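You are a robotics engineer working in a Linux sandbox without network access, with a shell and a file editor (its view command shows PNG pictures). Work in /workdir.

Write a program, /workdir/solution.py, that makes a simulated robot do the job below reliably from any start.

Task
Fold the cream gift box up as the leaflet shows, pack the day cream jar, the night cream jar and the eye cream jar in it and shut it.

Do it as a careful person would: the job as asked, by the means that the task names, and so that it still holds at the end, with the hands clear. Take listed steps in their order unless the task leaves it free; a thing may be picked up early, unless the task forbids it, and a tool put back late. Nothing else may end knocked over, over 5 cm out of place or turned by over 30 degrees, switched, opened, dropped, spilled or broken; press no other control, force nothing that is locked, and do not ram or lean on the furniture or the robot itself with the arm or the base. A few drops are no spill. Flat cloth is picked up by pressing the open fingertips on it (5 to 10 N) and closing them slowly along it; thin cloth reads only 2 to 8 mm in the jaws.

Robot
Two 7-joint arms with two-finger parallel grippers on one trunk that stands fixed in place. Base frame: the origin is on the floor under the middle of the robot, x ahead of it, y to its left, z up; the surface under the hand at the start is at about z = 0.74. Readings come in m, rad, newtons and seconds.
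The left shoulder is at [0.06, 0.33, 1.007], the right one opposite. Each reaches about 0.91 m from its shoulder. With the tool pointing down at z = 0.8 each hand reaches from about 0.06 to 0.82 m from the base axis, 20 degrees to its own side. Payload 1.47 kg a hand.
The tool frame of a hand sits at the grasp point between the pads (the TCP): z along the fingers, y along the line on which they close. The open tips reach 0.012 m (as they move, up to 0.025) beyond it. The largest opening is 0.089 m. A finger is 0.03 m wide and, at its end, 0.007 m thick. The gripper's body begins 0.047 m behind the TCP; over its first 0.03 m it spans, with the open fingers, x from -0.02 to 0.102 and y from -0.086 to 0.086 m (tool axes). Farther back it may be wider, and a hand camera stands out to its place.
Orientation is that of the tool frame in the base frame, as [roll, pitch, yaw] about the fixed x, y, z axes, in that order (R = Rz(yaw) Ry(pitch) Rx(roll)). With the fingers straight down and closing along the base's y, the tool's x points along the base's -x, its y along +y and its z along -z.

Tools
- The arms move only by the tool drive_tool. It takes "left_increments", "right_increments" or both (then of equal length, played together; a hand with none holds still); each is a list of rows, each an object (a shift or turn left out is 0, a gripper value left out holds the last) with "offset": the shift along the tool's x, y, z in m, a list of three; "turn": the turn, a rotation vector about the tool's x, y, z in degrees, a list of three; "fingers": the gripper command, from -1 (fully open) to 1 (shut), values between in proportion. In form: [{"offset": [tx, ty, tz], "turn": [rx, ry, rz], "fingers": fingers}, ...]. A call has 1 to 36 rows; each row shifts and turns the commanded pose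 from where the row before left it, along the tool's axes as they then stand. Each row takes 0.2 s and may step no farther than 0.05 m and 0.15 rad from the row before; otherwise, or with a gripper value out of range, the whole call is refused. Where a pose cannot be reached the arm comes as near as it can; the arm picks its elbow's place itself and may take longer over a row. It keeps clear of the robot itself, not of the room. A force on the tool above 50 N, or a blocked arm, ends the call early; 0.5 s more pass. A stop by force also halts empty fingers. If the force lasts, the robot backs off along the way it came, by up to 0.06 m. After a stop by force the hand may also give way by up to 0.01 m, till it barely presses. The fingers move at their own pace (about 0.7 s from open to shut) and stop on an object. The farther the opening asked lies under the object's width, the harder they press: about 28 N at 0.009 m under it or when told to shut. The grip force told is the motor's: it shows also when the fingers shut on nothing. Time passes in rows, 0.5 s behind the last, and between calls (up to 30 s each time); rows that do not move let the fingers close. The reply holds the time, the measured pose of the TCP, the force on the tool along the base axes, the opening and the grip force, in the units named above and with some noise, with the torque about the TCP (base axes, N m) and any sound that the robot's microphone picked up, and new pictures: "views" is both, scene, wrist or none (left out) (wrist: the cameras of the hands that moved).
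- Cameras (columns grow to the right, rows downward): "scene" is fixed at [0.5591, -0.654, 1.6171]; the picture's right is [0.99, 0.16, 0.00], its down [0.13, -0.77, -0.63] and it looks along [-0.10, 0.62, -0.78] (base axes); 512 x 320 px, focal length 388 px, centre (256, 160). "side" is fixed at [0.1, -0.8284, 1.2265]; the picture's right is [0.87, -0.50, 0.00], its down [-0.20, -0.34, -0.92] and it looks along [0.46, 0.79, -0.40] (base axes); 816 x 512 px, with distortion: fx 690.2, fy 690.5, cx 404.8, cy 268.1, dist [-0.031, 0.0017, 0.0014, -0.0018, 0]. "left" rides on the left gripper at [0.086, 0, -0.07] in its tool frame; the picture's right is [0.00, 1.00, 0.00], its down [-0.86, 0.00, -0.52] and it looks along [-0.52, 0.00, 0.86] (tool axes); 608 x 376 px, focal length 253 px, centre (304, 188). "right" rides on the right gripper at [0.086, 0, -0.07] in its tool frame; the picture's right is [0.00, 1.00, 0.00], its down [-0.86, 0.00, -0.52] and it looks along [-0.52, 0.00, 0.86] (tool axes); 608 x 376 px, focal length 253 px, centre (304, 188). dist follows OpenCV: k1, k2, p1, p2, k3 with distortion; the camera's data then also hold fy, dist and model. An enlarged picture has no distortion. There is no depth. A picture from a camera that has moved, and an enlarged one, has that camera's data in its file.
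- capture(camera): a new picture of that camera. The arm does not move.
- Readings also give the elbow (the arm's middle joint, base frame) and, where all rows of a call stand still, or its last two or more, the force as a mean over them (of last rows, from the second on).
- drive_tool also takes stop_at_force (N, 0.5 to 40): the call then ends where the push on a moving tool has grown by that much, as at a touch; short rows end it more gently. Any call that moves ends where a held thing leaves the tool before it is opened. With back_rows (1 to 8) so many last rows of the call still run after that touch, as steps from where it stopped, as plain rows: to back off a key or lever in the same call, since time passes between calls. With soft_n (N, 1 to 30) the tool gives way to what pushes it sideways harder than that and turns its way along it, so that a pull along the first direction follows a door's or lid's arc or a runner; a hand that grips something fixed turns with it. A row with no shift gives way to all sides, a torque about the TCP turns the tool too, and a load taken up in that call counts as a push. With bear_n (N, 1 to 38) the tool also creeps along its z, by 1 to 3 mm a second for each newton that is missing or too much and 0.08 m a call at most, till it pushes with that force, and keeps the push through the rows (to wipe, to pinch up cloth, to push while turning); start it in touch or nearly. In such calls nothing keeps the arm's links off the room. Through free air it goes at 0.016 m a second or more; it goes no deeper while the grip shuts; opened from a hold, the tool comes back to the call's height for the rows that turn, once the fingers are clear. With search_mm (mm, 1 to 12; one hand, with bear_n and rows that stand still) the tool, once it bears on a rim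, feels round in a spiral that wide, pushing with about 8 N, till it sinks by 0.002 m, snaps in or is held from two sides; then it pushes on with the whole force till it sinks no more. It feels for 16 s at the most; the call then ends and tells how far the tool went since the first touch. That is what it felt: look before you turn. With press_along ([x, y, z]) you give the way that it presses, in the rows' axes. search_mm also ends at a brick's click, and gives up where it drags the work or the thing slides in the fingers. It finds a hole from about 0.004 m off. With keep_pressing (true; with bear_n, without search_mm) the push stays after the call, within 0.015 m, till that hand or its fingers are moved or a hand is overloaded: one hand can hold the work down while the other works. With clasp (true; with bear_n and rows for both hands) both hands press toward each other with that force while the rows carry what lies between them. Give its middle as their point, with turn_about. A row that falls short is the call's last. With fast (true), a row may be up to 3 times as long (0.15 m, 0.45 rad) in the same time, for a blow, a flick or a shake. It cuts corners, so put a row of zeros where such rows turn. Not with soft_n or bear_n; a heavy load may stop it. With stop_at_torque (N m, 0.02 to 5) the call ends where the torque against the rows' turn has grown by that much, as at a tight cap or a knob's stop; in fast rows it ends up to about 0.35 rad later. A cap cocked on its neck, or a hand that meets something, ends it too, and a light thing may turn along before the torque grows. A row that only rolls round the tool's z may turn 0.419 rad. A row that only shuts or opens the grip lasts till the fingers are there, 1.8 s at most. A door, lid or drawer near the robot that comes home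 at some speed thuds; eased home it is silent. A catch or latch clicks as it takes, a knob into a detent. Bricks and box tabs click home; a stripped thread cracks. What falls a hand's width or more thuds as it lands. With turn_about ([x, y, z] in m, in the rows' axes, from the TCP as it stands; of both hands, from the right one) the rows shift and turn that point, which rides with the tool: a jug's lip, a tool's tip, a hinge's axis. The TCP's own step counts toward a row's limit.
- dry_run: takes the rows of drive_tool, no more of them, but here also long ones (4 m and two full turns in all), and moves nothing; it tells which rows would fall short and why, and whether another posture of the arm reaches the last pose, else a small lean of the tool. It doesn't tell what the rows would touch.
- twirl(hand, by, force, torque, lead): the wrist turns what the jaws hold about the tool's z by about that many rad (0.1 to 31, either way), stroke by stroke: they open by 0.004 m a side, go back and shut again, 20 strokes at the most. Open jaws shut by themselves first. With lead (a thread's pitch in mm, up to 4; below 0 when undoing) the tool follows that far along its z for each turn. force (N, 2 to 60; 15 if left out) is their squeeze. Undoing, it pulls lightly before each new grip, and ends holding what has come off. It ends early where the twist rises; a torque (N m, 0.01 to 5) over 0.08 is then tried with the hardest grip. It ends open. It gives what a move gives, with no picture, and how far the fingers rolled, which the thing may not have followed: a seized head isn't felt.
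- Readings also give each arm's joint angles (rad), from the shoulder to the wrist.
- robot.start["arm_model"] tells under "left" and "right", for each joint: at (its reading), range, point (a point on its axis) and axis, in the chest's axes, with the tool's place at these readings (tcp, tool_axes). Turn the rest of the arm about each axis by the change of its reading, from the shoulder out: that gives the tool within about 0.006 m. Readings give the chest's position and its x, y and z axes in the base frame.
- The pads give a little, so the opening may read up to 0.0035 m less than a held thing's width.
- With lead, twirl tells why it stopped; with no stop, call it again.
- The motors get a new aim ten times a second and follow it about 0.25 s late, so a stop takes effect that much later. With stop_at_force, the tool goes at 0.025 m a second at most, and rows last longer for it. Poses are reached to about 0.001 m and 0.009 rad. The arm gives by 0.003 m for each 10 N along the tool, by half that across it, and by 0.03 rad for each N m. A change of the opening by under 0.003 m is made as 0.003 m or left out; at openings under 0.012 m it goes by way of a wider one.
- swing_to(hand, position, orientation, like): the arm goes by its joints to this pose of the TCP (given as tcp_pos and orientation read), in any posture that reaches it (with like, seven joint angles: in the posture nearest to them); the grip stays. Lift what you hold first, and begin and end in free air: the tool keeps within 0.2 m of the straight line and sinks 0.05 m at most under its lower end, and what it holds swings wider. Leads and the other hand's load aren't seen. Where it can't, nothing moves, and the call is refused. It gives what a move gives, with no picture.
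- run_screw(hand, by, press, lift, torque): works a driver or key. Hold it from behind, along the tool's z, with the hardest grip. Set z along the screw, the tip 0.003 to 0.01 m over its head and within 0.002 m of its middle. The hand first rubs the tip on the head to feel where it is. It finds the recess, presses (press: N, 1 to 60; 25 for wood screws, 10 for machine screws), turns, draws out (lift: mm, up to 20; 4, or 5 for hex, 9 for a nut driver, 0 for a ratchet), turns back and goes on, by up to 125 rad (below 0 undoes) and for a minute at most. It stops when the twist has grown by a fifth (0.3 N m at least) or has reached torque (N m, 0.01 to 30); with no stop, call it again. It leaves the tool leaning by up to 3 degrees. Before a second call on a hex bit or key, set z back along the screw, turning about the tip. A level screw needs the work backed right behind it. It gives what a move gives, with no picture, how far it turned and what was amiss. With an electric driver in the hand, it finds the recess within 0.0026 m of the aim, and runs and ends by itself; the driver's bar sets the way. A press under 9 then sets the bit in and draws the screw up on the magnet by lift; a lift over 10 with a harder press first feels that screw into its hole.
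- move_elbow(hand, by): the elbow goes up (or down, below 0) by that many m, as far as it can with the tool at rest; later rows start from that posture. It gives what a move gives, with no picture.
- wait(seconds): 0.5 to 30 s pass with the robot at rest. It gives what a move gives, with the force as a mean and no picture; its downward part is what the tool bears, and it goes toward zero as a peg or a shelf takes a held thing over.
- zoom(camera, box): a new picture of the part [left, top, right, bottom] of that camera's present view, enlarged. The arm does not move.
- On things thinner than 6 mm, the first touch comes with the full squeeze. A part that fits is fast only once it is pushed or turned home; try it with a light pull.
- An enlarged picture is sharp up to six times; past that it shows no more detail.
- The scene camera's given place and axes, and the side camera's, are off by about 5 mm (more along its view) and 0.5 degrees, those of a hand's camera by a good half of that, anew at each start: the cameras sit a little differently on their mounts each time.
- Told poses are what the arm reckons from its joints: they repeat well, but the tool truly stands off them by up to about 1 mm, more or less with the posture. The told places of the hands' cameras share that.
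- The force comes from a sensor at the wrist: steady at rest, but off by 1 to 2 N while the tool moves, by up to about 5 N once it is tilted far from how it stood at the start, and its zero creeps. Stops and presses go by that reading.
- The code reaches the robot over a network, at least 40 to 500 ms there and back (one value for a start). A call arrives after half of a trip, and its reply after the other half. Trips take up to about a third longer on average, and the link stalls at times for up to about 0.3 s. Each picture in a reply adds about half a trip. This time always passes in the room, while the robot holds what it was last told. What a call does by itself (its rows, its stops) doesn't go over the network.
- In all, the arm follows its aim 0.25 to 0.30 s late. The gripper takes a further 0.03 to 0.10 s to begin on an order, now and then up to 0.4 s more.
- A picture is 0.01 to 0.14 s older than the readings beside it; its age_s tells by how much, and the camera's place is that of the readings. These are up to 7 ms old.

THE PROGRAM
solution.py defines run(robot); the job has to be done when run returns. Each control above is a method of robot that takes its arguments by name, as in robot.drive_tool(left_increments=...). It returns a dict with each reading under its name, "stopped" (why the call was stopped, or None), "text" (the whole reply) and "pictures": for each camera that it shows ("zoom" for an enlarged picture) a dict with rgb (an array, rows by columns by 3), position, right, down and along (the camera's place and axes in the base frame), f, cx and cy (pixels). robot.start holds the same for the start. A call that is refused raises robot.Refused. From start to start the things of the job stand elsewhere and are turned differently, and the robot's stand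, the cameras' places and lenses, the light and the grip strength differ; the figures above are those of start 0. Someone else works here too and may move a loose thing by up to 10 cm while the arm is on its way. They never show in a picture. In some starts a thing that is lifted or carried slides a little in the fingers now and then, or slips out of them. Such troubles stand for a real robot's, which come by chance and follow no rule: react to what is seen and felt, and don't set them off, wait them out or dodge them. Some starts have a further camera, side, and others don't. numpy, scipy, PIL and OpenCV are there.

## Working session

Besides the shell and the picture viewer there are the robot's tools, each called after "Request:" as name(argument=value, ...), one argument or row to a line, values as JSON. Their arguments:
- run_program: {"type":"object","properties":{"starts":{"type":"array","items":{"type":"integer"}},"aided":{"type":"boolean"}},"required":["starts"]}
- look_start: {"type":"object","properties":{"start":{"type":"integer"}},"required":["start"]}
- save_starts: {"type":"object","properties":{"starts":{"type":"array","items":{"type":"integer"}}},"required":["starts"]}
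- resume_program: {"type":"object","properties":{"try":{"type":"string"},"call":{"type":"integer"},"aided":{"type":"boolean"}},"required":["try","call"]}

Start 0 reads:
time_s: 0.0
left_tcp_pos: [0.4227, 0.1884, 1.0632]
left_orientation: [-3.142, 0.0, 3.142]
left_force: [0.0, 0.0, 0.0]
left_wrist_torque: [0.0, 0.0, 0.0]
left_width: 0.0888
left_grasp_force: 0.2
left_joint angles: [0.675, -0.316, -0.257, 2.075, -0.08, 1.374, -2.695]
left_elbow: [0.0351, 0.3671, 1.3012]
right_tcp_pos: [0.4274, -0.1766, 1.0472]
right_orientation: [-3.14, 0.002, 3.142]
right_force: [0.0, 0.0, 0.0]
right_wrist_torque: [0.0, 0.0, 0.0]
right_width: 0.0888
right_grasp_force: 0.1
right_joint angles: [1.463, -0.469, -0.867, 2.079, -0.361, 1.391, -2.423]
right_elbow: [0.089, -0.4361, 1.2839]
chest position: [0.0002, -0.0001, 1.0071]
chest axes: [[1.0, -0.0002, 0.0], [0.0002, 1.0, 0.0], [0.0, 0.0, 1.0]]
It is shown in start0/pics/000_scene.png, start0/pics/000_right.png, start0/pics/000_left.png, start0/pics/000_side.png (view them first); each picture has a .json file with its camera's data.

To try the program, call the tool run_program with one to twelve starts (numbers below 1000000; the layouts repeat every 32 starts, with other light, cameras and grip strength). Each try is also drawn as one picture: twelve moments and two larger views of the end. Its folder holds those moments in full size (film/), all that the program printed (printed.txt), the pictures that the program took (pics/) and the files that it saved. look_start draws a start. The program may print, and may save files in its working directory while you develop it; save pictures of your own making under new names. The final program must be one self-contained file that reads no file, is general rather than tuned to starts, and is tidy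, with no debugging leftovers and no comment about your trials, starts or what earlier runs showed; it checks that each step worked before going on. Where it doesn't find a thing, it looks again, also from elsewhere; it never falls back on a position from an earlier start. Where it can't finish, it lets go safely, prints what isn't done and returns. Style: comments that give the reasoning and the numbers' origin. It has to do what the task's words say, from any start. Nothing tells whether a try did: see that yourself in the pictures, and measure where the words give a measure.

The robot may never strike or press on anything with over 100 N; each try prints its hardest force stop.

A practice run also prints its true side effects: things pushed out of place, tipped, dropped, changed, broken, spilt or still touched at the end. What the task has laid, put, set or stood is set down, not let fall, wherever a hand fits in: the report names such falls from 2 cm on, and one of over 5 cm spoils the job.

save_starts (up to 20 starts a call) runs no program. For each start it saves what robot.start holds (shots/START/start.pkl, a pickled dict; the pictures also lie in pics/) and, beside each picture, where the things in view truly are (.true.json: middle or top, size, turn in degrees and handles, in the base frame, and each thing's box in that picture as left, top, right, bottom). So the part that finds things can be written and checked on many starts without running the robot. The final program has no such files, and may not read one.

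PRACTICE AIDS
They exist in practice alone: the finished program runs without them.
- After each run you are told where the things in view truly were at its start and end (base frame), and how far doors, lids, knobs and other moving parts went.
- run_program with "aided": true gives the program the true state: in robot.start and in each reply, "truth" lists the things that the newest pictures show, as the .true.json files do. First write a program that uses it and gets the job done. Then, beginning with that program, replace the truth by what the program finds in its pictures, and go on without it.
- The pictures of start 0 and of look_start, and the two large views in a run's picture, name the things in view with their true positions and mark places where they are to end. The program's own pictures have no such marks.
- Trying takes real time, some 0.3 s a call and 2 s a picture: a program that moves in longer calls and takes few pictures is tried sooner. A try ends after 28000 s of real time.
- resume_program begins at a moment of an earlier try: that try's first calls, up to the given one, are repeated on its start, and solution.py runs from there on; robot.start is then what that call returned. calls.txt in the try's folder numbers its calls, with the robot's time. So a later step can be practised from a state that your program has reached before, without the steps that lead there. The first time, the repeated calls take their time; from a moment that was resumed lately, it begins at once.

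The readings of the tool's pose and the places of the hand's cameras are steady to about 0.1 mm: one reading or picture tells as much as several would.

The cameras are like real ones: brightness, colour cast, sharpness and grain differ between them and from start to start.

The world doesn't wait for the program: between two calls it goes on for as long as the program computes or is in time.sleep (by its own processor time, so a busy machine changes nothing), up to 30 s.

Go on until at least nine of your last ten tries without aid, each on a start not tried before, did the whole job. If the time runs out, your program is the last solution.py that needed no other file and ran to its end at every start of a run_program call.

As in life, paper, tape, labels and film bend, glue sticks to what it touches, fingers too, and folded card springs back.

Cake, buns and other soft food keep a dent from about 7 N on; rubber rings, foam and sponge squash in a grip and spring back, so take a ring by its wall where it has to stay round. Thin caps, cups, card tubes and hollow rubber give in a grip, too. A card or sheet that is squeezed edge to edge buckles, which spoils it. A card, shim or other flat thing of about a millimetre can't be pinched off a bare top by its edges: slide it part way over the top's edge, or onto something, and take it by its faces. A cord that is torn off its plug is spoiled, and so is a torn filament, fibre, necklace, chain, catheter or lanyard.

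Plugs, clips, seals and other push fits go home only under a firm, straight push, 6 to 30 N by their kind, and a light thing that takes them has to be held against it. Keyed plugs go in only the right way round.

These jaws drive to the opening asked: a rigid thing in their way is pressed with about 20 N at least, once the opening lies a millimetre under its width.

```bash
cd /workdir; ls -laR . | head -50; for f in start0/pics/*.json; do echo $f; cat $f; echo; done; nproc; free -g; python3 -V
```

```text
.:
total 16
drwxr-xr-x  4 agent agent 4096 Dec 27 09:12 .
drwxr-xr-x 22 root  root  4096 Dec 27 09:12 ..
drwxr-xr-x  2 agent agent 4096 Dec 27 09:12 pics
drwxr-xr-x  3 agent agent 4096 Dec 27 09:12 start0

./pics:
total 8
drwxr-xr-x 2 agent agent 4096 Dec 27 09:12 .
drwxr-xr-x 4 agent agent 4096 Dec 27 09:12 ..

./start0:
total 12
drwxr-xr-x 3 agent agent 4096 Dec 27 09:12 .
drwxr-xr-x 4 agent agent 4096 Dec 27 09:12 ..
drwxr-xr-x 2 agent agent 4096 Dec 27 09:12 pics

./start0/pics:
total 1540
drwxr-xr-x 2 agent agent   4096 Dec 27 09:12 .
drwxr-xr-x 3 agent agent   4096 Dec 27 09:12 ..
-rw-r--r-- 1 agent agent    197 Jan  1  1970 000_left.json
-rw-r--r-- 1 agent agent 358187 Jan  1  1970 000_left.png
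-rw-r--r-- 1 agent agent    195 Jan  1  1970 000_right.json
-rw-r--r-- 1 agent agent 302964 Jan  1  1970 000_right.png
-rw-r--r-- 1 agent agent    195 Jan  1  1970 000_scene.json
-rw-r--r-- 1 agent agent 229521 Jan  1  1970 000_scene.png
-rw-r--r-- 1 agent agent    274 Jan  1  1970 000_side.json
-rw-r--r-- 1 agent agent 652680 Jan  1  1970 000_side.png
start0/pics/000_left.json
{"position": [0.3367, 0.1887, 1.1323], "right": [-0.0001, 1.0, -0.0008], "down": [0.8555, 0.0004, 0.5178], "along": [0.5178, -0.0006, -0.8555], "f": 253.3, "cx": 304.0, "cy": 188.0, "age_s": 0.049}
start0/pics/000_right.json
{"position": [0.341, -0.1753, 1.117], "right": [0.0008, 1.0, -0.0016], "down": [0.8546, 0.0001, 0.5192], "along": [0.5192, -0.0018, -0.8546], "f": 253.3, "cx": 304.0, "cy": 188.0, "age_s": 0.049}
start0/pics/000_scene.json
{"position": [0.5591, -0.654, 1.6171], "right": [0.9869, 0.161, 0.0], "down": [0.1254, -0.7685, -0.6274], "along": [-0.101, 0.6193, -0.7787], "f": 388.3, "cx": 256.0, "cy": 160.0, "age_s": 0.059}
start0/pics/000_side.json
{"position": [0.1, -0.8284, 1.2265], "right": [0.8654, -0.5011, 0.0], "down": [-0.1984, -0.3426, -0.9183], "along": [0.4602, 0.7947, -0.3959], "f": 690.2, "cx": 404.8, "cy": 268.1, "fy": 690.5, "dist": [-0.031, 0.0017, 0.0014, -0.0018, 0], "model": "radial", "age_s": 0.123}
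2
               total        used        free      shared  buff/cache   available
Mem:               3           0           3           0           0           3
Swap:              0           0           0
Python 3.13.15
```

View /workdir/start0/pics/000_scene.png

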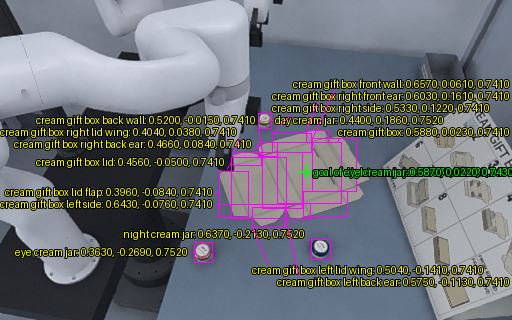

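View /workdir/start0/pics/000_side.png

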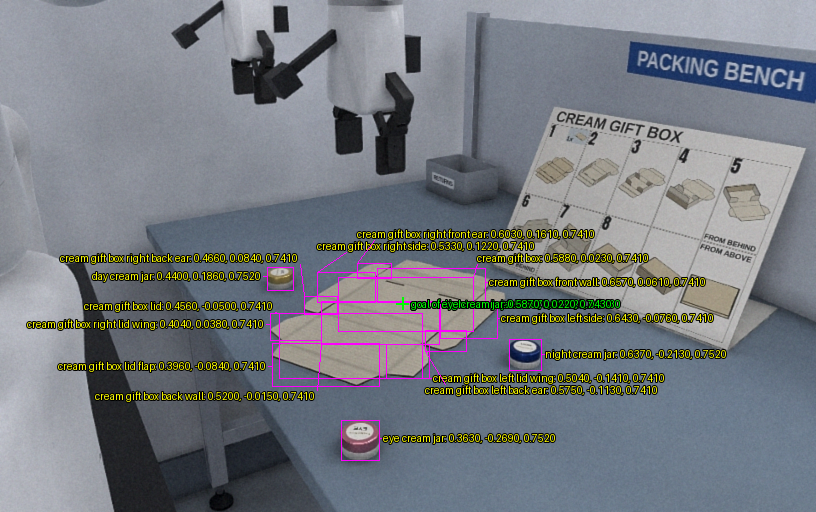

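View /workdir/start0/pics/000_left.png

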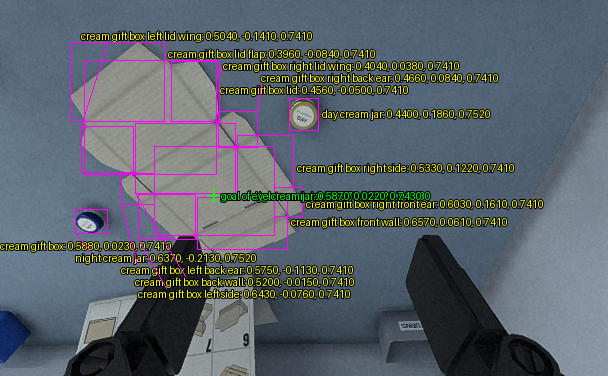

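View /workdir/start0/pics/000_right.png

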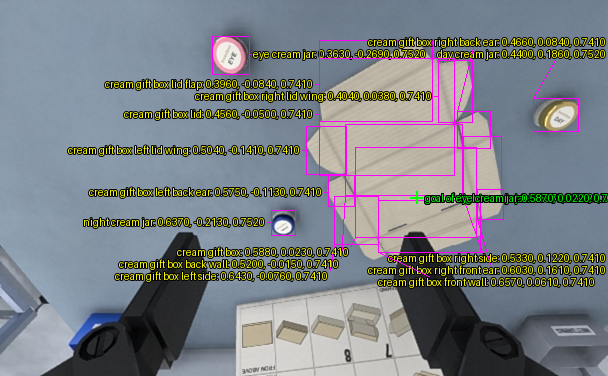

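Request:
save_starts(
  starts=[0,1,2,3,4,5,6,7,8,9,10,11,12,13,14,15],
)

```text
shots/0: start.pkl, pics/000_scene.true.json, pics/000_right.true.json, pics/000_left.true.json, pics/000_side.true.json
shots/1: start.pkl, pics/000_scene.true.json, pics/000_right.true.json, pics/000_left.true.json, pics/000_side.true.json
shots/2: start.pkl, pics/000_scene.true.json, pics/000_right.true.json, pics/000_left.true.json, pics/000_side.true.json
shots/3: start.pkl, pics/000_scene.true.json, pics/000_right.true.json, pics/000_left.true.json, pics/000_side.true.json
shots/4: start.pkl, pics/000_scene.true.json, pics/000_right.true.json, pics/000_left.true.json, pics/000_side.true.json
shots/5: start.pkl, pics/000_scene.true.json, pics/000_right.true.json, pics/000_left.true.json, pics/000_side.true.json
shots/6: start.pkl, pics/000_scene.true.json, pics/000_right.true.json, pics/000_left.true.json, pics/000_side.true.json
shots/7: start.pkl, pics/000_scene.true.json, pics/000_right.true.json, pics/000_left.true.json, pics/000_side.true.json
shots/8: start.pkl, pics/000_scene.true.json, pics/000_right.true.json, pics/000_left.true.json, pics/000_side.true.json
shots/9: start.pkl, pics/000_scene.true.json, pics/000_right.true.json, pics/000_left.true.json, pics/000_side.true.json
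shots/10: start.pkl, pics/000_scene.true.json, pics/000_right.true.json, pics/000_left.true.json, pics/000_side.true.json
shots/11: start.pkl, pics/000_scene.true.json, pics/000_right.true.json, pics/000_left.true.json, pics/000_side.true.json
shots/12: start.pkl, pics/000_scene.true.json, pics/000_right.true.json, pics/000_left.true.json, pics/000_side.true.json
shots/13: start.pkl, pics/000_scene.true.json, pics/000_right.true.json, pics/000_left.true.json, pics/000_side.true.json
shots/14: start.pkl, pics/000_scene.true.json, pics/000_right.true.json, pics/000_left.true.json, pics/000_side.true.json
shots/15: start.pkl, pics/000_scene.true.json, pics/000_right.true.json, pics/000_left.true.json, pics/000_side.true.json
```

Request:
save_starts(
  starts=[16,17,18,19,20,21,22,23,24,25,26,27,28,29,30,31],
)

```text
shots/16: start.pkl, pics/000_scene.true.json, pics/000_right.true.json, pics/000_left.true.json, pics/000_side.true.json
shots/17: start.pkl, pics/000_scene.true.json, pics/000_right.true.json, pics/000_left.true.json, pics/000_side.true.json
shots/18: start.pkl, pics/000_scene.true.json, pics/000_right.true.json, pics/000_left.true.json, pics/000_side.true.json
shots/19: start.pkl, pics/000_scene.true.json, pics/000_right.true.json, pics/000_left.true.json, pics/000_side.true.json
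shots/20: start.pkl, pics/000_scene.true.json, pics/000_right.true.json, pics/000_left.true.json, pics/000_side.true.json
shots/21: start.pkl, pics/000_scene.true.json, pics/000_right.true.json, pics/000_left.true.json, pics/000_side.true.json
shots/22: start.pkl, pics/000_scene.true.json, pics/000_right.true.json, pics/000_left.true.json, pics/000_side.true.json
shots/23: start.pkl, pics/000_scene.true.json, pics/000_right.true.json, pics/000_left.true.json, pics/000_side.true.json
shots/24: start.pkl, pics/000_scene.true.json, pics/000_right.true.json, pics/000_left.true.json, pics/000_side.true.json
shots/25: start.pkl, pics/000_scene.true.json, pics/000_right.true.json, pics/000_left.true.json, pics/000_side.true.json
shots/26: start.pkl, pics/000_scene.true.json, pics/000_right.true.json, pics/000_left.true.json, pics/000_side.true.json
shots/27: start.pkl, pics/000_scene.true.json, pics/000_right.true.json, pics/000_left.true.json, pics/000_side.true.json
shots/28: start.pkl, pics/000_scene.true.json, pics/000_right.true.json, pics/000_left.true.json, pics/000_side.true.json
shots/29: start.pkl, pics/000_scene.true.json, pics/000_right.true.json, pics/000_left.true.json, pics/000_side.true.json
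shots/30: start.pkl, pics/000_scene.true.json, pics/000_right.true.json, pics/000_left.true.json, pics/000_side.true.json
shots/31: start.pkl, pics/000_scene.true.json, pics/000_right.true.json, pics/000_left.true.json, pics/000_side.true.json
```

```bash
cd /workdir; ls -R shots/0; cat shots/0/pics/000_scene.true.json; echo; python3 -c "
import pickle
s=pickle.load(open('shots/0/start.pkl','rb'))
for k,v in s.items():
    if k=='pictures':
        for c,p in v.items(): print(c,{a:(b if a!='rgb' else b.shape) for a,b in p.items()})
    else: print(k,':',v)
"; pip list 2>/dev/null
```

```text
shots/0:
pics
start.pkl

shots/0/pics:
000_left.json
000_left.png
000_left.true.json
000_right.json
000_right.png
000_right.true.json
000_scene.json
000_scene.png
000_scene.true.json
000_side.json
000_side.png
000_side.true.json
{"time_s": 0.0, "things": [{"name": "cream gift box", "centre": [0.588, 0.023, 0.741], "size": [0.183, 0.113, 0.003], "yaw": 119.0, "tilt": 0, "foot_top_z": [0.74, 0.743], "box": [277, 142, 341, 203]}, {"name": "day cream jar", "centre": [0.44, 0.186, 0.752], "size": [0.042, 0.042, 0.024], "yaw": 67.0, "tilt": 0, "foot_top_z": [0.74, 0.764], "box": [258, 113, 271, 128]}, {"name": "cream gift box inside", "top": [0.587, 0.022, 0.743], "size": [0.156, 0.076], "yaw": 119.0}, {"name": "night cream jar", "centre": [0.637, -0.213, 0.752], "size": [0.042, 0.042, 0.024], "yaw": 129.0, "tilt": 0, "foot_top_z": [0.74, 0.764], "box": [311, 239, 330, 259]}, {"name": "eye cream jar", "centre": [0.363, -0.269, 0.752], "size": [0.042, 0.042, 0.024], "yaw": 146.0, "tilt": 0, "foot_top_z": [0.74, 0.764], "box": [194, 242, 212, 262]}, {"name": "cream gift box left lid wing", "centre": [0.504, -0.141, 0.741], "handles": [[0.501, -0.156, 0.741]], "moves": "turns", "axis": [-0.87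, -0.49, 0.0], "pivot": [0.498, -0.126, 0.741], "now": 0.0, "shut_open": [90.0, 0.0], "box": [252, 207, 285, 227]}, {"name": "cream gift box lid flap", "centre": [0.396, -0.084, 0.741], "handles": [[0.388, -0.088, 0.741]], "moves": "turns", "axis": [-0.49, 0.87, 0.0], "pivot": [0.411, -0.075, 0.741], "now": 0.0, "shut_open": [90.0, 0.0], "box": [219, 171, 248, 217]}, {"name": "cream gift box lid", "centre": [0.456, -0.05, 0.741], "moves": "turns", "axis": [-0.49, 0.87, 0.0], "pivot": [0.501, -0.025, 0.741], "now": -0.0, "shut_open": [90.0, 0.0], "box": [231, 157, 286, 218]}, {"name": "cream gift box right back ear", "centre": [0.466, 0.084, 0.741], "handles": [[0.452, 0.072, 0.741]], "moves": "turns", "axis": [-0.49, 0.87, 0.0], "pivot": [0.486, 0.097, 0.741], "now": 0.0, "shut_open": [90.0, 0.0], "box": [258, 142, 277, 156]}, {"name": "cream gift box left back ear", "centre": [0.575, -0.113, 0.741], "handles": [[0.555, -0.114, 0.741]], "moves": "turns", "axis": [-0.49, 0.87, 0.0], "pivot": [0.597, -0.102, 0.741], "now": 0.0, "shut_open": [90.0, 0.0], "box": [286, 203, 310, 219]}, {"name": "cream gift box right side", "centre": [0.533, 0.122, 0.741], "moves": "turns", "axis": [0.87, 0.49, 0.0], "pivot": [0.544, 0.103, 0.741], "now": 0.0, "shut_open": [90.0, 0.0], "box": [272, 133, 311, 152]}, {"name": "cream gift box right lid wing", "centre": [0.404, 0.038, 0.741], "handles": [[0.39, 0.043, 0.741]], "moves": "turns", "axis": [0.87, 0.49, 0.0], "pivot": [0.414, 0.026, 0.741], "now": 0.0, "shut_open": [90.0, 0.0], "box": [233, 152, 261, 165]}, {"name": "cream gift box back wall", "centre": [0.52, -0.015, 0.741], "moves": "turns", "axis": [-0.49, 0.87, 0.0], "pivot": [0.539, -0.004, 0.741], "now": -0.0, "shut_open": [90.0, 0.0], "box": [262, 152, 302, 208]}, {"name": "cream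 gift box right front ear", "centre": [0.603, 0.161, 0.741], "handles": [[0.624, 0.167, 0.741]], "moves": "turns", "axis": [0.49, -0.87, 0.0], "pivot": [0.579, 0.148, 0.741], "now": -0.0, "shut_open": [90.0, 0.0], "box": [306, 130, 328, 142]}, {"name": "cream gift box left side", "centre": [0.643, -0.076, 0.741], "moves": "turns", "axis": [-0.87, -0.49, 0.0], "pivot": [0.633, -0.057, 0.741], "now": 0.0, "shut_open": [90.0, 0.0], "box": [303, 191, 347, 216]}, {"name": "cream gift box front wall", "centre": [0.657, 0.061, 0.741], "moves": "turns", "axis": [0.49, -0.87, 0.0], "pivot": [0.638, 0.051, 0.741], "now": -0.0, "shut_open": [90.0, 0.0], "box": [312, 138, 356, 191]}]}
stopped : None
text : time_s: 0.0
left_tcp_pos: [0.4227, 0.1884, 1.0632]
left_orientation: [-3.142, 0.0, 3.142]
left_force: [0.0, 0.0, 0.0]
left_wrist_torque: [0.0, 0.0, 0.0]
left_width: 0.0888
left_grasp_force: 0.2
left_joint angles: [0.675, -0.316, -0.257, 2.075, -0.08, 1.374, -2.695]
left_elbow: [0.0351, 0.3671, 1.3012]
right_tcp_pos: [0.4274, -0.1766, 1.0472]
right_orientation: [-3.14, 0.002, 3.142]
right_force: [0.0, 0.0, 0.0]
right_wrist_torque: [0.0, 0.0, 0.0]
right_width: 0.0888
right_grasp_force: 0.1
right_joint angles: [1.463, -0.469, -0.867, 2.079, -0.361, 1.391, -2.423]
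right_elbow: [0.089, -0.4361, 1.2839]
chest position: [0.0002, -0.0001, 1.0071]
chest axes: [[1.0, -0.0002, 0.0], [0.0002, 1.0, 0.0], [0.0, 0.0, 1.0]]
time_s : 0.0
left_tcp_pos : [0.4227, 0.1884, 1.0632]
left_orientation : [-3.142, 0.0, 3.142]
left_force : [0.0, 0.0, 0.0]
left_wrist_torque : [0.0, 0.0, 0.0]
left_width : 0.0888
left_grasp_force : 0.2
left_joint angles : [0.675, -0.316, -0.257, 2.075, -0.08, 1.374, -2.695]
left_elbow : [0.0351, 0.3671, 1.3012]
right_tcp_pos : [0.4274, -0.1766, 1.0472]
right_orientation : [-3.14, 0.002, 3.142]
right_force : [0.0, 0.0, 0.0]
right_wrist_torque : [0.0, 0.0, 0.0]
right_width : 0.0888
right_grasp_force : 0.1
right_joint angles : [1.463, -0.469, -0.867, 2.079, -0.361, 1.391, -2.423]
right_elbow : [0.089, -0.4361, 1.2839]
chest position : [0.0002, -0.0001, 1.0071]
chest axes : [[1.0, -0.0002, 0.0], [0.0002, 1.0, 0.0], [0.0, 0.0, 1.0]]
scene {'position': array([ 0.5591, -0.654 ,  1.6171]), 'right': array([0.9869, 0.161 , 0.    ]), 'down': array([ 0.1254, -0.7685, -0.6274]), 'along': array([-0.101 ,  0.6193, -0.7787]), 'f': 388.3, 'cx': 256.0, 'cy': 160.0, 'age_s': 0.059, 'rgb': (320, 512, 3)}
right {'position': array([ 0.341 , -0.1753,  1.117 ]), 'right': array([ 8.0e-04,  1.0e+00, -1.6e-03]), 'down': array([8.546e-01, 1.000e-04, 5.192e-01]), 'along': array([ 0.5192, -0.0018, -0.8546]), 'f': 253.3, 'cx': 304.0, 'cy': 188.0, 'age_s': 0.049, 'rgb': (376, 608, 3)}
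left {'position': array([0.3367, 0.1887, 1.1323]), 'right': array([-1.e-04,  1.e+00, -8.e-04]), 'down': array([8.555e-01, 4.000e-04, 5.178e-01]), 'along': array([ 5.178e-01, -6.000e-04, -8.555e-01]), 'f': 253.3, 'cx': 304.0, 'cy': 188.0, 'age_s': 0.049, 'rgb': (376, 608, 3)}
side {'position': array([ 0.1   , -0.8284,  1.2265]), 'right': array([ 0.8654, -0.5011,  0.    ]), 'down': array([-0.1984, -0.3426, -0.9183]), 'along': array([ 0.4602,  0.7947, -0.3959]), 'f': 690.2, 'cx': 404.8, 'cy': 268.1, 'fy': 690.5, 'dist': array([-0.031 ,  0.0017,  0.0014, -0.0018,  0.    ]), 'model': 'radial', 'age_s': 0.123, 'rgb': (512, 816, 3)}
arm_model : {'left': {'at': [0.67492, -0.31625, -0.25691, 2.07502, -0.07959, 1.37392, -2.69566], 'range': [[-3.05433, 3.05433], [-2.02458, 2.05949], [-3.05433, 3.05433], [-0.05236, 3.15905], [-3.05433, 3.05433], [-1.65806, 3.10669], [-3.05433, 3.05433]], 'point': [[0.06, 0.33, 0.0], [0.06, 0.33, 0.0], [-0.0111, 0.3869, 0.2785], [0.0349, 0.3672, 0.2943], [0.3542, 0.2214, 0.3029], [0.3542, 0.2214, 0.3029], [0.4227, 0.1885, 0.2059]], 'axis': [[0.0, 0.0, -1.0], [0.6248, 0.7807, 0.0], [0.2428, -0.1943, -0.9504], [0.4159, 0.906, -0.079], [-0.8847, 0.4231, 0.1958], [0.4313, 0.9022, -0.001], [0.0007, 0.0008, 1.0]], 'slides': [False, False, False, False, False, False, False], 'tcp': [0.4226, 0.1884, 0.0561], 'tool_axes': [[-1.0, 0.0, 0.0007], [0.0, 1.0, -0.0008], [-0.0007, -0.0008, -1.0]]}, 'right': {'at': [1.46311, -0.47019, -0.86813, 2.07939, -0.36111, 1.39155, -2.42164], 'range': [[-3.05433, 3.05433], [-2.02458, 2.05949], [-3.05433, 3.05433], [-0.05236, 3.15905], [-3.05433, 3.05433], [-1.65806, 3.10669], [-3.05433, 3.05433]], 'point': [[0.06, -0.33, 0.0], [0.06, -0.33, 0.0], [0.0457, -0.462, 0.2612], [0.0888, -0.4362, 0.2766], [0.3701, -0.2262, 0.2869], [0.3701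, -0.2262, 0.2869], [0.4274, -0.1763, 0.1899]], 'axis': [[0.0, 0.0, 1.0], [-0.9942, 0.1074, 0.0], [-0.0487, -0.4504, 0.8915], [-0.5695, 0.7458, 0.3457], [0.7404, 0.6481, -0.1784], [-0.6589, 0.7522, -0.0021], [0.0013, -0.0016, -1.0]], 'slides': [False, False, False, False, False, False, False], 'tcp': [0.4276, -0.1765, 0.0401], 'tool_axes': [[-1.0, 0.0005, -0.0013], [0.0005, 1.0, -0.0016], [0.0013, -0.0016, -1.0]]}}
```

```bash
cd /workdir; python3 -c "
import json,glob,pickle
import numpy as np
for s in range(32):
    T={}
    for f in glob.glob(f'shots/{s}/pics/*.true.json'):
        for t in json.load(open(f))['things']: T[t['name']]=t
    b=T['cream gift box']; i=T.get('cream gift box inside')
    st=pickle.load(open(f'shots/{s}/start.pkl','rb'))
    print(s,b['centre'],b['size'],b['yaw'],i['size'],[ (T[k]['centre'][:2],T[k]['size'][0],T[k]['size'][2]) for k in ['day cream jar','night cream jar','eye cream jar'] if k in T], list(st['pictures']), len(T))
print(sorted(T))
"; python3 -c "import cv2,scipy,numpy,PIL;print(cv2.__version__,scipy.__version__,numpy.__version__)"; python3 -c "import mujoco"; python3 -c "import matplotlib"
```

```text
0 [0.588, 0.023, 0.741] [0.183, 0.113, 0.003] 119.0 [0.156, 0.076] [([0.44, 0.186], 0.042, 0.024), ([0.637, -0.213], 0.042, 0.024), ([0.363, -0.269], 0.042, 0.024)] ['scene', 'right', 'left', 'side'] 16
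1 [0.586, -0.01, 0.741] [0.183, 0.113, 0.003] 20.0 [0.156, 0.076] [([0.436, 0.35], 0.042, 0.024), ([0.532, -0.241], 0.042, 0.024), ([0.697, -0.158], 0.042, 0.024)] ['scene', 'right', 'left', 'side'] 16
2 [0.524, 0.054, 0.741] [0.183, 0.113, 0.003] -120.0 [0.156, 0.076] [([0.545, 0.281], 0.042, 0.024), ([0.403, -0.204], 0.042, 0.024), ([0.614, -0.222], 0.042, 0.024)] ['scene', 'right', 'left', 'side'] 16
3 [0.64, -0.038, 0.741] [0.183, 0.113, 0.003] 86.0 [0.156, 0.076] [([0.483, 0.115], 0.042, 0.024), ([0.704, -0.28], 0.042, 0.024), ([0.465, -0.273], 0.042, 0.024)] ['scene', 'right', 'left', 'side'] 16
4 [0.505, 0.132, 0.741] [0.183, 0.113, 0.003] 141.0 [0.156, 0.076] [([0.512, 0.379], 0.042, 0.024), ([0.637, -0.219], 0.042, 0.024), ([0.475, -0.136], 0.042, 0.024)] ['scene', 'right', 'left', 'side'] 16
5 [0.579, -0.114, 0.741] [0.183, 0.113, 0.003] -60.0 [0.156, 0.076] [([0.642, 0.158], 0.042, 0.024), ([0.512, -0.421], 0.042, 0.024), ([0.726, -0.274], 0.042, 0.024)] ['scene', 'right', 'left', 'side'] 15
6 [0.479, 0.13, 0.741] [0.183, 0.113, 0.003] -120.0 [0.156, 0.076] [([0.636, 0.419], 0.042, 0.024), ([0.407, -0.135], 0.042, 0.024), ([0.502, -0.288], 0.042, 0.024)] ['scene', 'right', 'left', 'side'] 16
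7 [0.562, -0.123, 0.741] [0.183, 0.113, 0.003] -82.0 [0.156, 0.076] [([0.553, 0.148], 0.042, 0.024), ([0.769, -0.343], 0.042, 0.024), ([0.555, -0.32], 0.042, 0.024)] ['scene', 'right', 'left', 'side'] 15
8 [0.609, 0.064, 0.741] [0.183, 0.113, 0.003] -12.0 [0.156, 0.076] [([0.403, 0.234], 0.042, 0.024), ([0.404, -0.142], 0.042, 0.024), ([0.517, -0.146], 0.042, 0.024)] ['scene', 'right', 'left', 'side'] 16
9 [0.456, 0.016, 0.741] [0.183, 0.113, 0.003] -127.0 [0.156, 0.076] [([0.503, 0.302], 0.042, 0.024), ([0.44, -0.273], 0.042, 0.024), ([0.421, -0.163], 0.042, 0.024)] ['scene', 'right', 'left', 'side'] 16
10 [0.468, 0.014, 0.741] [0.183, 0.113, 0.003] 96.0 [0.156, 0.076] [([0.596, 0.217], 0.042, 0.024), ([0.662, -0.208], 0.042, 0.024), ([0.389, -0.161], 0.042, 0.024)] ['scene', 'right', 'left', 'side'] 16
11 [0.571, -0.011, 0.741] [0.183, 0.113, 0.003] -75.0 [0.156, 0.076] [([0.542, 0.2], 0.042, 0.024), ([0.641, -0.225], 0.042, 0.024), ([0.534, -0.275], 0.042, 0.024)] ['scene', 'right', 'left', 'side'] 16
12 [0.641, 0.049, 0.741] [0.183, 0.113, 0.003] -168.0 [0.156, 0.076] [([0.434, 0.031], 0.042, 0.024), ([0.715, -0.272], 0.042, 0.024), ([0.594, -0.325], 0.042, 0.024)] ['scene', 'right', 'left', 'side'] 16
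13 [0.523, 0.017, 0.741] [0.183, 0.113, 0.003] -95.0 [0.156, 0.076] [([0.575, 0.256], 0.042, 0.024), ([0.422, -0.286], 0.042, 0.024), ([0.637, -0.306], 0.042, 0.024)] ['scene', 'right', 'left', 'side'] 16
14 [0.556, 0.121, 0.741] [0.183, 0.113, 0.003] 79.0 [0.156, 0.076] [([0.572, 0.431], 0.042, 0.024), ([0.507, -0.059], 0.042, 0.024), ([0.674, -0.133], 0.042, 0.024)] ['scene', 'right', 'left', 'side'] 16
15 [0.469, -0.003, 0.741] [0.183, 0.113, 0.003] -57.0 [0.156, 0.076] [([0.535, 0.266], 0.042, 0.024), ([0.29, -0.257], 0.042, 0.024), ([0.602, -0.198], 0.042, 0.024)] ['scene', 'right', 'left', 'side'] 16
16 [0.559, 0.117, 0.741] [0.183, 0.113, 0.003] -129.0 [0.156, 0.076] [([0.422, 0.314], 0.042, 0.024), ([0.468, -0.099], 0.042, 0.024), ([0.569, -0.105], 0.042, 0.024)] ['scene', 'right', 'left', 'side'] 16
17 [0.616, 0.01, 0.741] [0.183, 0.113, 0.003] 58.0 [0.156, 0.076] [([0.6, 0.261], 0.042, 0.024), ([0.496, -0.369], 0.042, 0.024), ([0.554, -0.255], 0.042, 0.024)] ['scene', 'right', 'left', 'side'] 16
18 [0.583, -0.094, 0.741] [0.183, 0.113, 0.003] 117.0 [0.156, 0.076] [([0.52, 0.129], 0.042, 0.024), ([0.574, -0.292], 0.042, 0.024), ([0.699, -0.291], 0.042, 0.024)] ['scene', 'right', 'left', 'side'] 16
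19 [0.519, -0.091, 0.741] [0.183, 0.113, 0.003] -26.0 [0.156, 0.076] [([0.553, 0.19], 0.042, 0.024), ([0.715, -0.371], 0.042, 0.024), ([0.746, -0.196], 0.042, 0.024)] ['scene', 'right', 'left', 'side'] 16
20 [0.644, -0.052, 0.741] [0.183, 0.113, 0.003] 64.0 [0.156, 0.076] [([0.484, 0.153], 0.042, 0.024), ([0.604, -0.223], 0.042, 0.024), ([0.475, -0.316], 0.042, 0.024)] ['scene', 'right', 'left', 'side'] 16
21 [0.518, 0.026, 0.741] [0.183, 0.113, 0.003] -113.0 [0.156, 0.076] [([0.428, 0.188], 0.042, 0.024), ([0.654, -0.18], 0.042, 0.024), ([0.554, -0.244], 0.042, 0.024)] ['scene', 'right', 'left', 'side'] 16
22 [0.559, -0.015, 0.741] [0.183, 0.113, 0.003] -77.0 [0.156, 0.076] [([0.62, 0.182], 0.042, 0.024), ([0.461, -0.355], 0.042, 0.024), ([0.686, -0.22], 0.042, 0.024)] ['scene', 'right', 'left', 'side'] 16
23 [0.626, -0.03, 0.741] [0.183, 0.113, 0.003] 90.0 [0.156, 0.076] [([0.536, 0.225], 0.042, 0.024), ([0.514, -0.352], 0.042, 0.024), ([0.621, -0.249], 0.042, 0.024)] ['scene', 'right', 'left', 'side'] 16
24 [0.593, 0.087, 0.741] [0.183, 0.113, 0.003] 139.0 [0.156, 0.076] [([0.502, 0.242], 0.042, 0.024), ([0.503, -0.244], 0.042, 0.024), ([0.653, -0.26], 0.042, 0.024)] ['scene', 'right', 'left', 'side'] 16
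25 [0.488, -0.055, 0.741] [0.183, 0.113, 0.003] 83.0 [0.156, 0.076] [([0.475, 0.239], 0.042, 0.024), ([0.5, -0.335], 0.042, 0.024), ([0.433, -0.224], 0.042, 0.024)] ['scene', 'right', 'left', 'side'] 16
26 [0.548, 0.033, 0.741] [0.183, 0.113, 0.003] -90.0 [0.156, 0.076] [([0.704, 0.293], 0.042, 0.024), ([0.437, -0.138], 0.042, 0.024), ([0.51, -0.144], 0.042, 0.024)] ['scene', 'right', 'left', 'side'] 16
27 [0.622, 0.106, 0.741] [0.183, 0.113, 0.003] -140.0 [0.156, 0.076] [([0.536, 0.284], 0.042, 0.024), ([0.697, -0.187], 0.042, 0.024), ([0.733, -0.309], 0.042, 0.024)] ['scene', 'right', 'left', 'side'] 16
28 [0.648, 0.088, 0.741] [0.183, 0.113, 0.003] 77.0 [0.156, 0.076] [([0.432, 0.379], 0.042, 0.024), ([0.523, -0.181], 0.042, 0.024), ([0.606, -0.308], 0.042, 0.024)] ['scene', 'right', 'left', 'side'] 16
29 [0.596, -0.028, 0.741] [0.183, 0.113, 0.003] 12.0 [0.156, 0.076] [([0.49, 0.246], 0.042, 0.024), ([0.597, -0.283], 0.042, 0.024), ([0.718, -0.28], 0.042, 0.024)] ['scene', 'right', 'left', 'side'] 16
30 [0.473, 0.088, 0.741] [0.183, 0.113, 0.003] -58.0 [0.156, 0.076] [([0.45, 0.287], 0.042, 0.024), ([0.502, -0.211], 0.042, 0.024), ([0.463, -0.123], 0.042, 0.024)] ['scene', 'right', 'left', 'side'] 16
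31 [0.446, 0.06, 0.741] [0.183, 0.113, 0.003] 66.0 [0.156, 0.076] [([0.646, 0.346], 0.042, 0.024), ([0.4, -0.149], 0.042, 0.024), ([0.543, -0.247], 0.042, 0.024)] ['scene', 'right', 'left', 'side'] 16
['cream gift box', 'cream gift box back wall', 'cream gift box front wall', 'cream gift box inner wall', 'cream gift box inside', 'cream gift box left back ear', 'cream gift box left front ear', 'cream gift box left side', 'cream gift box right back ear', 'cream gift box right front ear', 'cream gift box right lid wing', 'cream gift box right side', 'cream gift box wall top', 'day cream jar', 'eye cream jar', 'night cream jar']
4.12.0 1.16.1 2.3.5Traceback (most recent call last):
  File "<string>", line 1, in <module>
    import matplotlib
ModuleNotFoundError: No module named 'matplotlib'
```

```bash
cd /workdir; python3 -c "
import pickle,numpy as np
from PIL import Image
for k in range(2):
    W=Image.new('RGB',(512*4,320*4))
    for i in range(16):
        s=pickle.load(open(f'shots/{i+16*k}/start.pkl','rb'))
        W.paste(Image.fromarray(s['pictures']['scene']['rgb']),((i%4)*512,(i//4)*320))
    W.save(f'/tmp/m{k}.png')
"
```

```text
(no output)
```

View /tmp/m0.png

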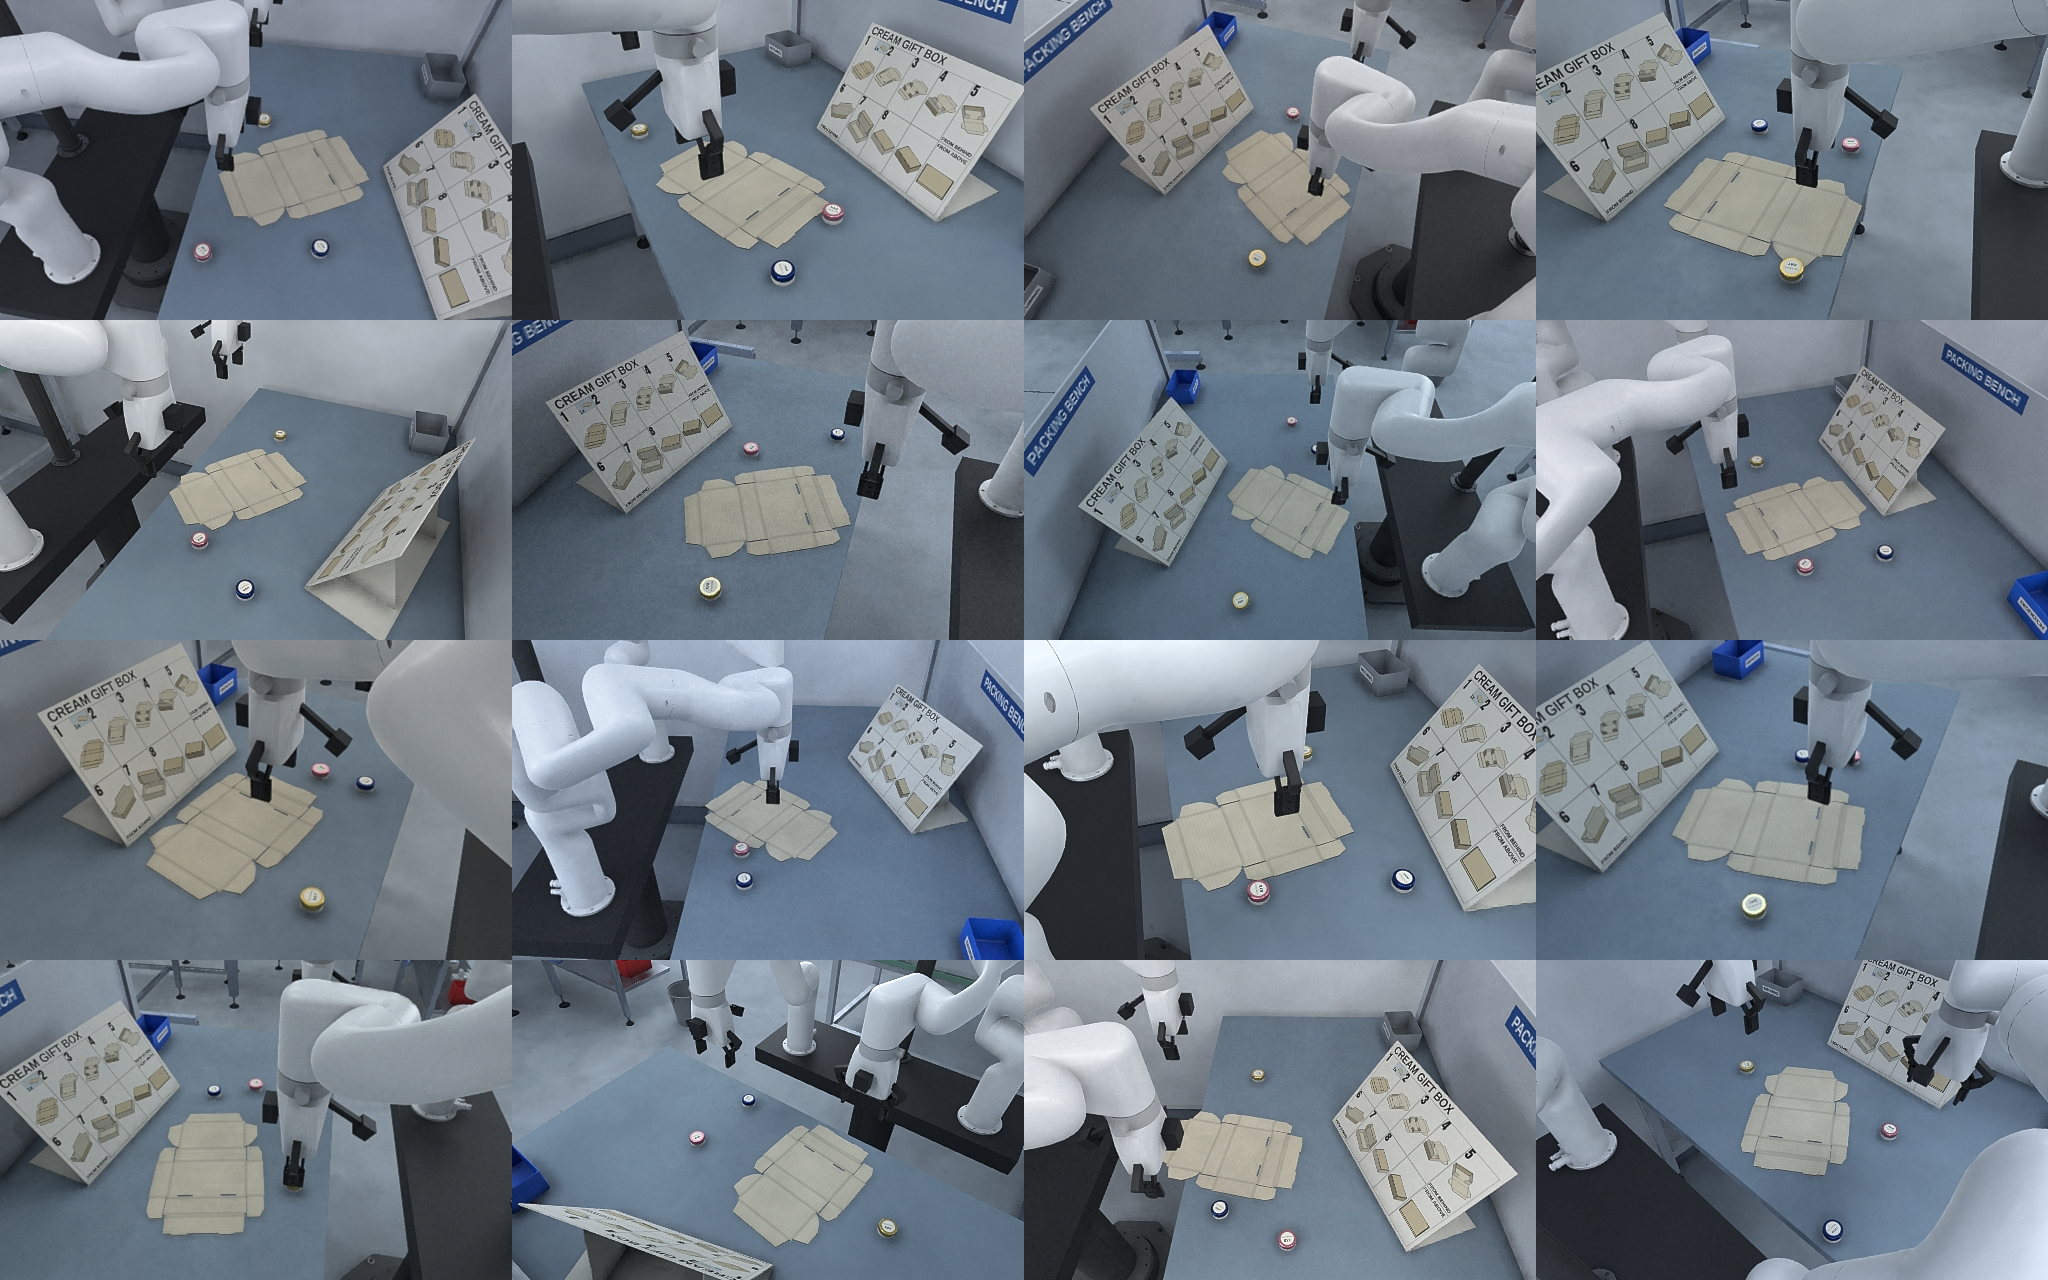

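Request:
run_program(
  starts=[0],
  aided=true,
)

```text
start 0: the program ran to its end; ended at 1 s after 6 calls; force stops 0; side effects: none; picture: runs/003_start0/film.png
truly, at the start (base frame, m): cream gift box middle [0.588, 0.023, 0.741], turned 119.0 degrees; day cream jar middle [0.44, 0.186, 0.752], turned 67.0 degrees; cream gift box inside top [0.587, 0.022, 0.743], turned 119.0 degrees; night cream jar middle [0.637, -0.213, 0.752], turned 129.0 degrees; eye cream jar middle [0.363, -0.269, 0.752], turned 146.0 degrees; cream gift box left lid wing middle [0.504, -0.141, 0.741], turned to 0.0 degrees (shut 90.0, open 0.0); cream gift box lid flap middle [0.396, -0.084, 0.741], turned to 0.0 degrees (shut 90.0, open 0.0); cream gift box lid middle [0.456, -0.05, 0.741], turned to -0.0 degrees (shut 90.0, open 0.0); cream gift box right back ear middle [0.466, 0.084, 0.741], turned to 0.0 degrees (shut 90.0, open 0.0); cream gift box left back ear middle [0.575, -0.113, 0.741], turned to 0.0 degrees (shut 90.0, open 0.0); cream gift box right side middle [0.533, 0.122, 0.741], turned to 0.0 degrees (shut 90.0, open 0.0); cream gift box right lid wing middle [0.404, 0.038, 0.741], turned to 0.0 degrees (shut 90.0, open 0.0); cream gift box back wall middle [0.52, -0.015, 0.741], turned to -0.0 degrees (shut 90.0, open 0.0); cream gift box right front ear middle [0.603, 0.161, 0.741], turned to -0.0 degrees (shut 90.0, open 0.0); cream gift box left side middle [0.643, -0.076, 0.741], turned to 0.0 degrees (shut 90.0, open 0.0); cream gift box front wall middle [0.657, 0.061, 0.741], turned to -0.0 degrees (shut 90.0, open 0.0)
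truly, at the end (base frame, m): cream gift box middle [0.588, 0.023, 0.741], turned 119.0 degrees; day cream jar middle [0.44, 0.186, 0.752], turned 67.0 degrees; cream gift box inside top [0.587, 0.022, 0.743], turned 119.0 degrees; night cream jar middle [0.637, -0.213, 0.752], turned 129.0 degrees; eye cream jar middle [0.363, -0.269, 0.752], turned 146.0 degrees; cream gift box left lid wing middle [0.504, -0.141, 0.741], turned to 0.0 degrees (shut 90.0, open 0.0); cream gift box lid flap middle [0.396, -0.084, 0.741], turned to 0.0 degrees (shut 90.0, open 0.0); cream gift box lid middle [0.456, -0.05, 0.741], turned to -0.0 degrees (shut 90.0, open 0.0); cream gift box right back ear middle [0.466, 0.084, 0.741], turned to 0.0 degrees (shut 90.0, open 0.0); cream gift box left back ear middle [0.575, -0.113, 0.741], turned to 0.0 degrees (shut 90.0, open 0.0); cream gift box right side middle [0.533, 0.122, 0.741], turned to 0.0 degrees (shut 90.0, open 0.0); cream gift box right lid wing middle [0.404, 0.038, 0.741], turned to 0.0 degrees (shut 90.0, open 0.0); cream gift box back wall middle [0.52, -0.015, 0.741], turned to -0.0 degrees (shut 90.0, open 0.0); cream gift box right front ear middle [0.603, 0.161, 0.741], turned to -0.0 degrees (shut 90.0, open 0.0); cream gift box left side middle [0.643, -0.076, 0.741], turned to 0.0 degrees (shut 90.0, open 0.0); cream gift box front wall middle [0.657, 0.061, 0.741], turned to -0.0 degrees (shut 90.0, open 0.0)
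truly, parts that move: cream gift box left lid wing turns from 90 (shut) to 0 (open) degrees: 0 at the start, 0 to 0 on the way, 0 at the end; cream gift box lid flap turns from 90 (shut) to 0 (open) degrees: 0 at the start, 0 to 0 on the way, 0 at the end; cream gift box lid turns from 90 (shut) to 0 (open) degrees: -0 at the start, -0 to -0 on the way, -0 at the end; cream gift box right back ear turns from 90 (shut) to 0 (open) degrees: 0 at the start, 0 to 0 on the way, 0 at the end; cream gift box left back ear turns from 90 (shut) to 0 (open) degrees: 0 at the start, 0 to 0 on the way, 0 at the end; cream gift box right side turns from 90 (shut) to 0 (open) degrees: 0 at the start, 0 to 0 on the way, 0 at the end; cream gift box right lid wing turns from 90 (shut) to 0 (open) degrees: 0 at the start, 0 to 0 on the way, 0 at the end; cream gift box back wall turns from 90 (shut) to 0 (open) degrees: -0 at the start, -0 to -0 on the way, -0 at the end
9.0, 'tilt': 0, 'foot_top_z': [0.74, 0.764]}, {'name': 'eye cream jar', 'centre': [0.363, -0.269, 0.752], 'size': [0.042, 0.042, 0.024], 'yaw': 146.0, 'tilt': 0, 'foot_top_z': [0.74, 0.764]}, {'name': 'cream gift box left lid wing', 'centre': [0.504, -0.141, 0.741], 'handles': [[0.501, -0.156, 0.741]], 'moves': 'turns', 'axis': [-0.87, -0.49, 0.0], 'pivot': [0.498, -0.126, 0.741], 'now': 0.0, 'shut_open': [90.0, 0.0]}, {'name': 'cream gift box lid flap', 'centre': [0.396, -0.084, 0.741], 'handles': [[0.388, -0.088, 0.741]], 'moves': 'turns', 'axis': [-0.49, 0.87, 0.0], 'pivot': [0.411, -0.075, 0.741], 'now': 0.0, 'shut_open': [90.0, 0.0]}, {'name': 'cream gift box lid', 'centre': [0.456, -0.05, 0.741], 'moves': 'turns', 'axis': [-0.49, 0.87, 0.0], 'pivot': [0.501, -0.025, 0.741], 'now': -0.0, 'shut_open': [90.0, 0.0]},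 {'name': 'cream gift box right back ear', 'centre': [0.466, 0.084, 0.741], 'handles': [[0.452, 0.072, 0.741]], 'moves': 'turns', 'axis': [-0.49, 0.87, 0.0], 'pivot': [0.486, 0.097, 0.741], 'now': 0.0, 'shut_open': [90.0, 0.0]}, {'name': 'cream gift box left back ear', 'centre': [0.575, -0.113, 0.741], 'handles': [[0.555, -0.114, 0.741]], 'moves': 'turns', 'axis': [-0.49, 0.87, 0.0], 'pivot': [0.597, -0.102, 0.741], 'now': 0.0, 'shut_open': [90.0, 0.0]}, {'name': 'cream gift box right side', 'centre': [0.533, 0.122, 0.741], 'moves': 'turns', 'axis': [0.87, 0.49, 0.0], 'pivot': [0.544, 0.103, 0.741], 'now': 0.0, 'shut_open': [90.0, 0.0]}, {'name': 'cream gift box right lid wing', 'centre': [0.404, 0.038, 0.741], 'handles': [[0.39, 0.043, 0.741]], 'moves': 'turns', 'axis': [0.87, 0.49, 0.0], 'pivot': [0.414, 0.026, 0.741], 'now': 0.0, 'shut_open': [90.0, 0.0]}, {'name': 'cream gift box back wall', 'centre': [0.52, -0.015, 0.741], 'moves': 'turns', 'axis': [-0.49, 0.87, 0.0], 'pivot': [0.539, -0.004, 0.741], 'now': -0.0, 'shut_open': [90.0, 0.0]}, {'name': 'cream gift box right front ear', 'centre': [0.603, 0.161, 0.741], 'handles': [[0.624, 0.167, 0.741]], 'moves': 'turns', 'axis': [0.49, -0.87, 0.0], 'pivot': [0.579, 0.148, 0.741], 'now': -0.0, 'shut_open': [90.0, 0.0]}, {'name': 'cream gift box left side', 'centre': [0.643, -0.076, 0.741], 'moves': 'turns', 'axis': [-0.87, -0.49, 0.0], 'pivot': [0.633, -0.057, 0.741], 'now': 0.0, 'shut_open': [90.0, 0.0]}, {'name': 'cream gift box front wall', 'centre': [0.657, 0.061, 0.741], 'moves': 'turns', 'axis': [0.49, -0.87, 0.0], 'pivot': [0.638, 0.051, 0.741], 'now': -0.0, 'shut_open': [90.0, 0.0]}]
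```

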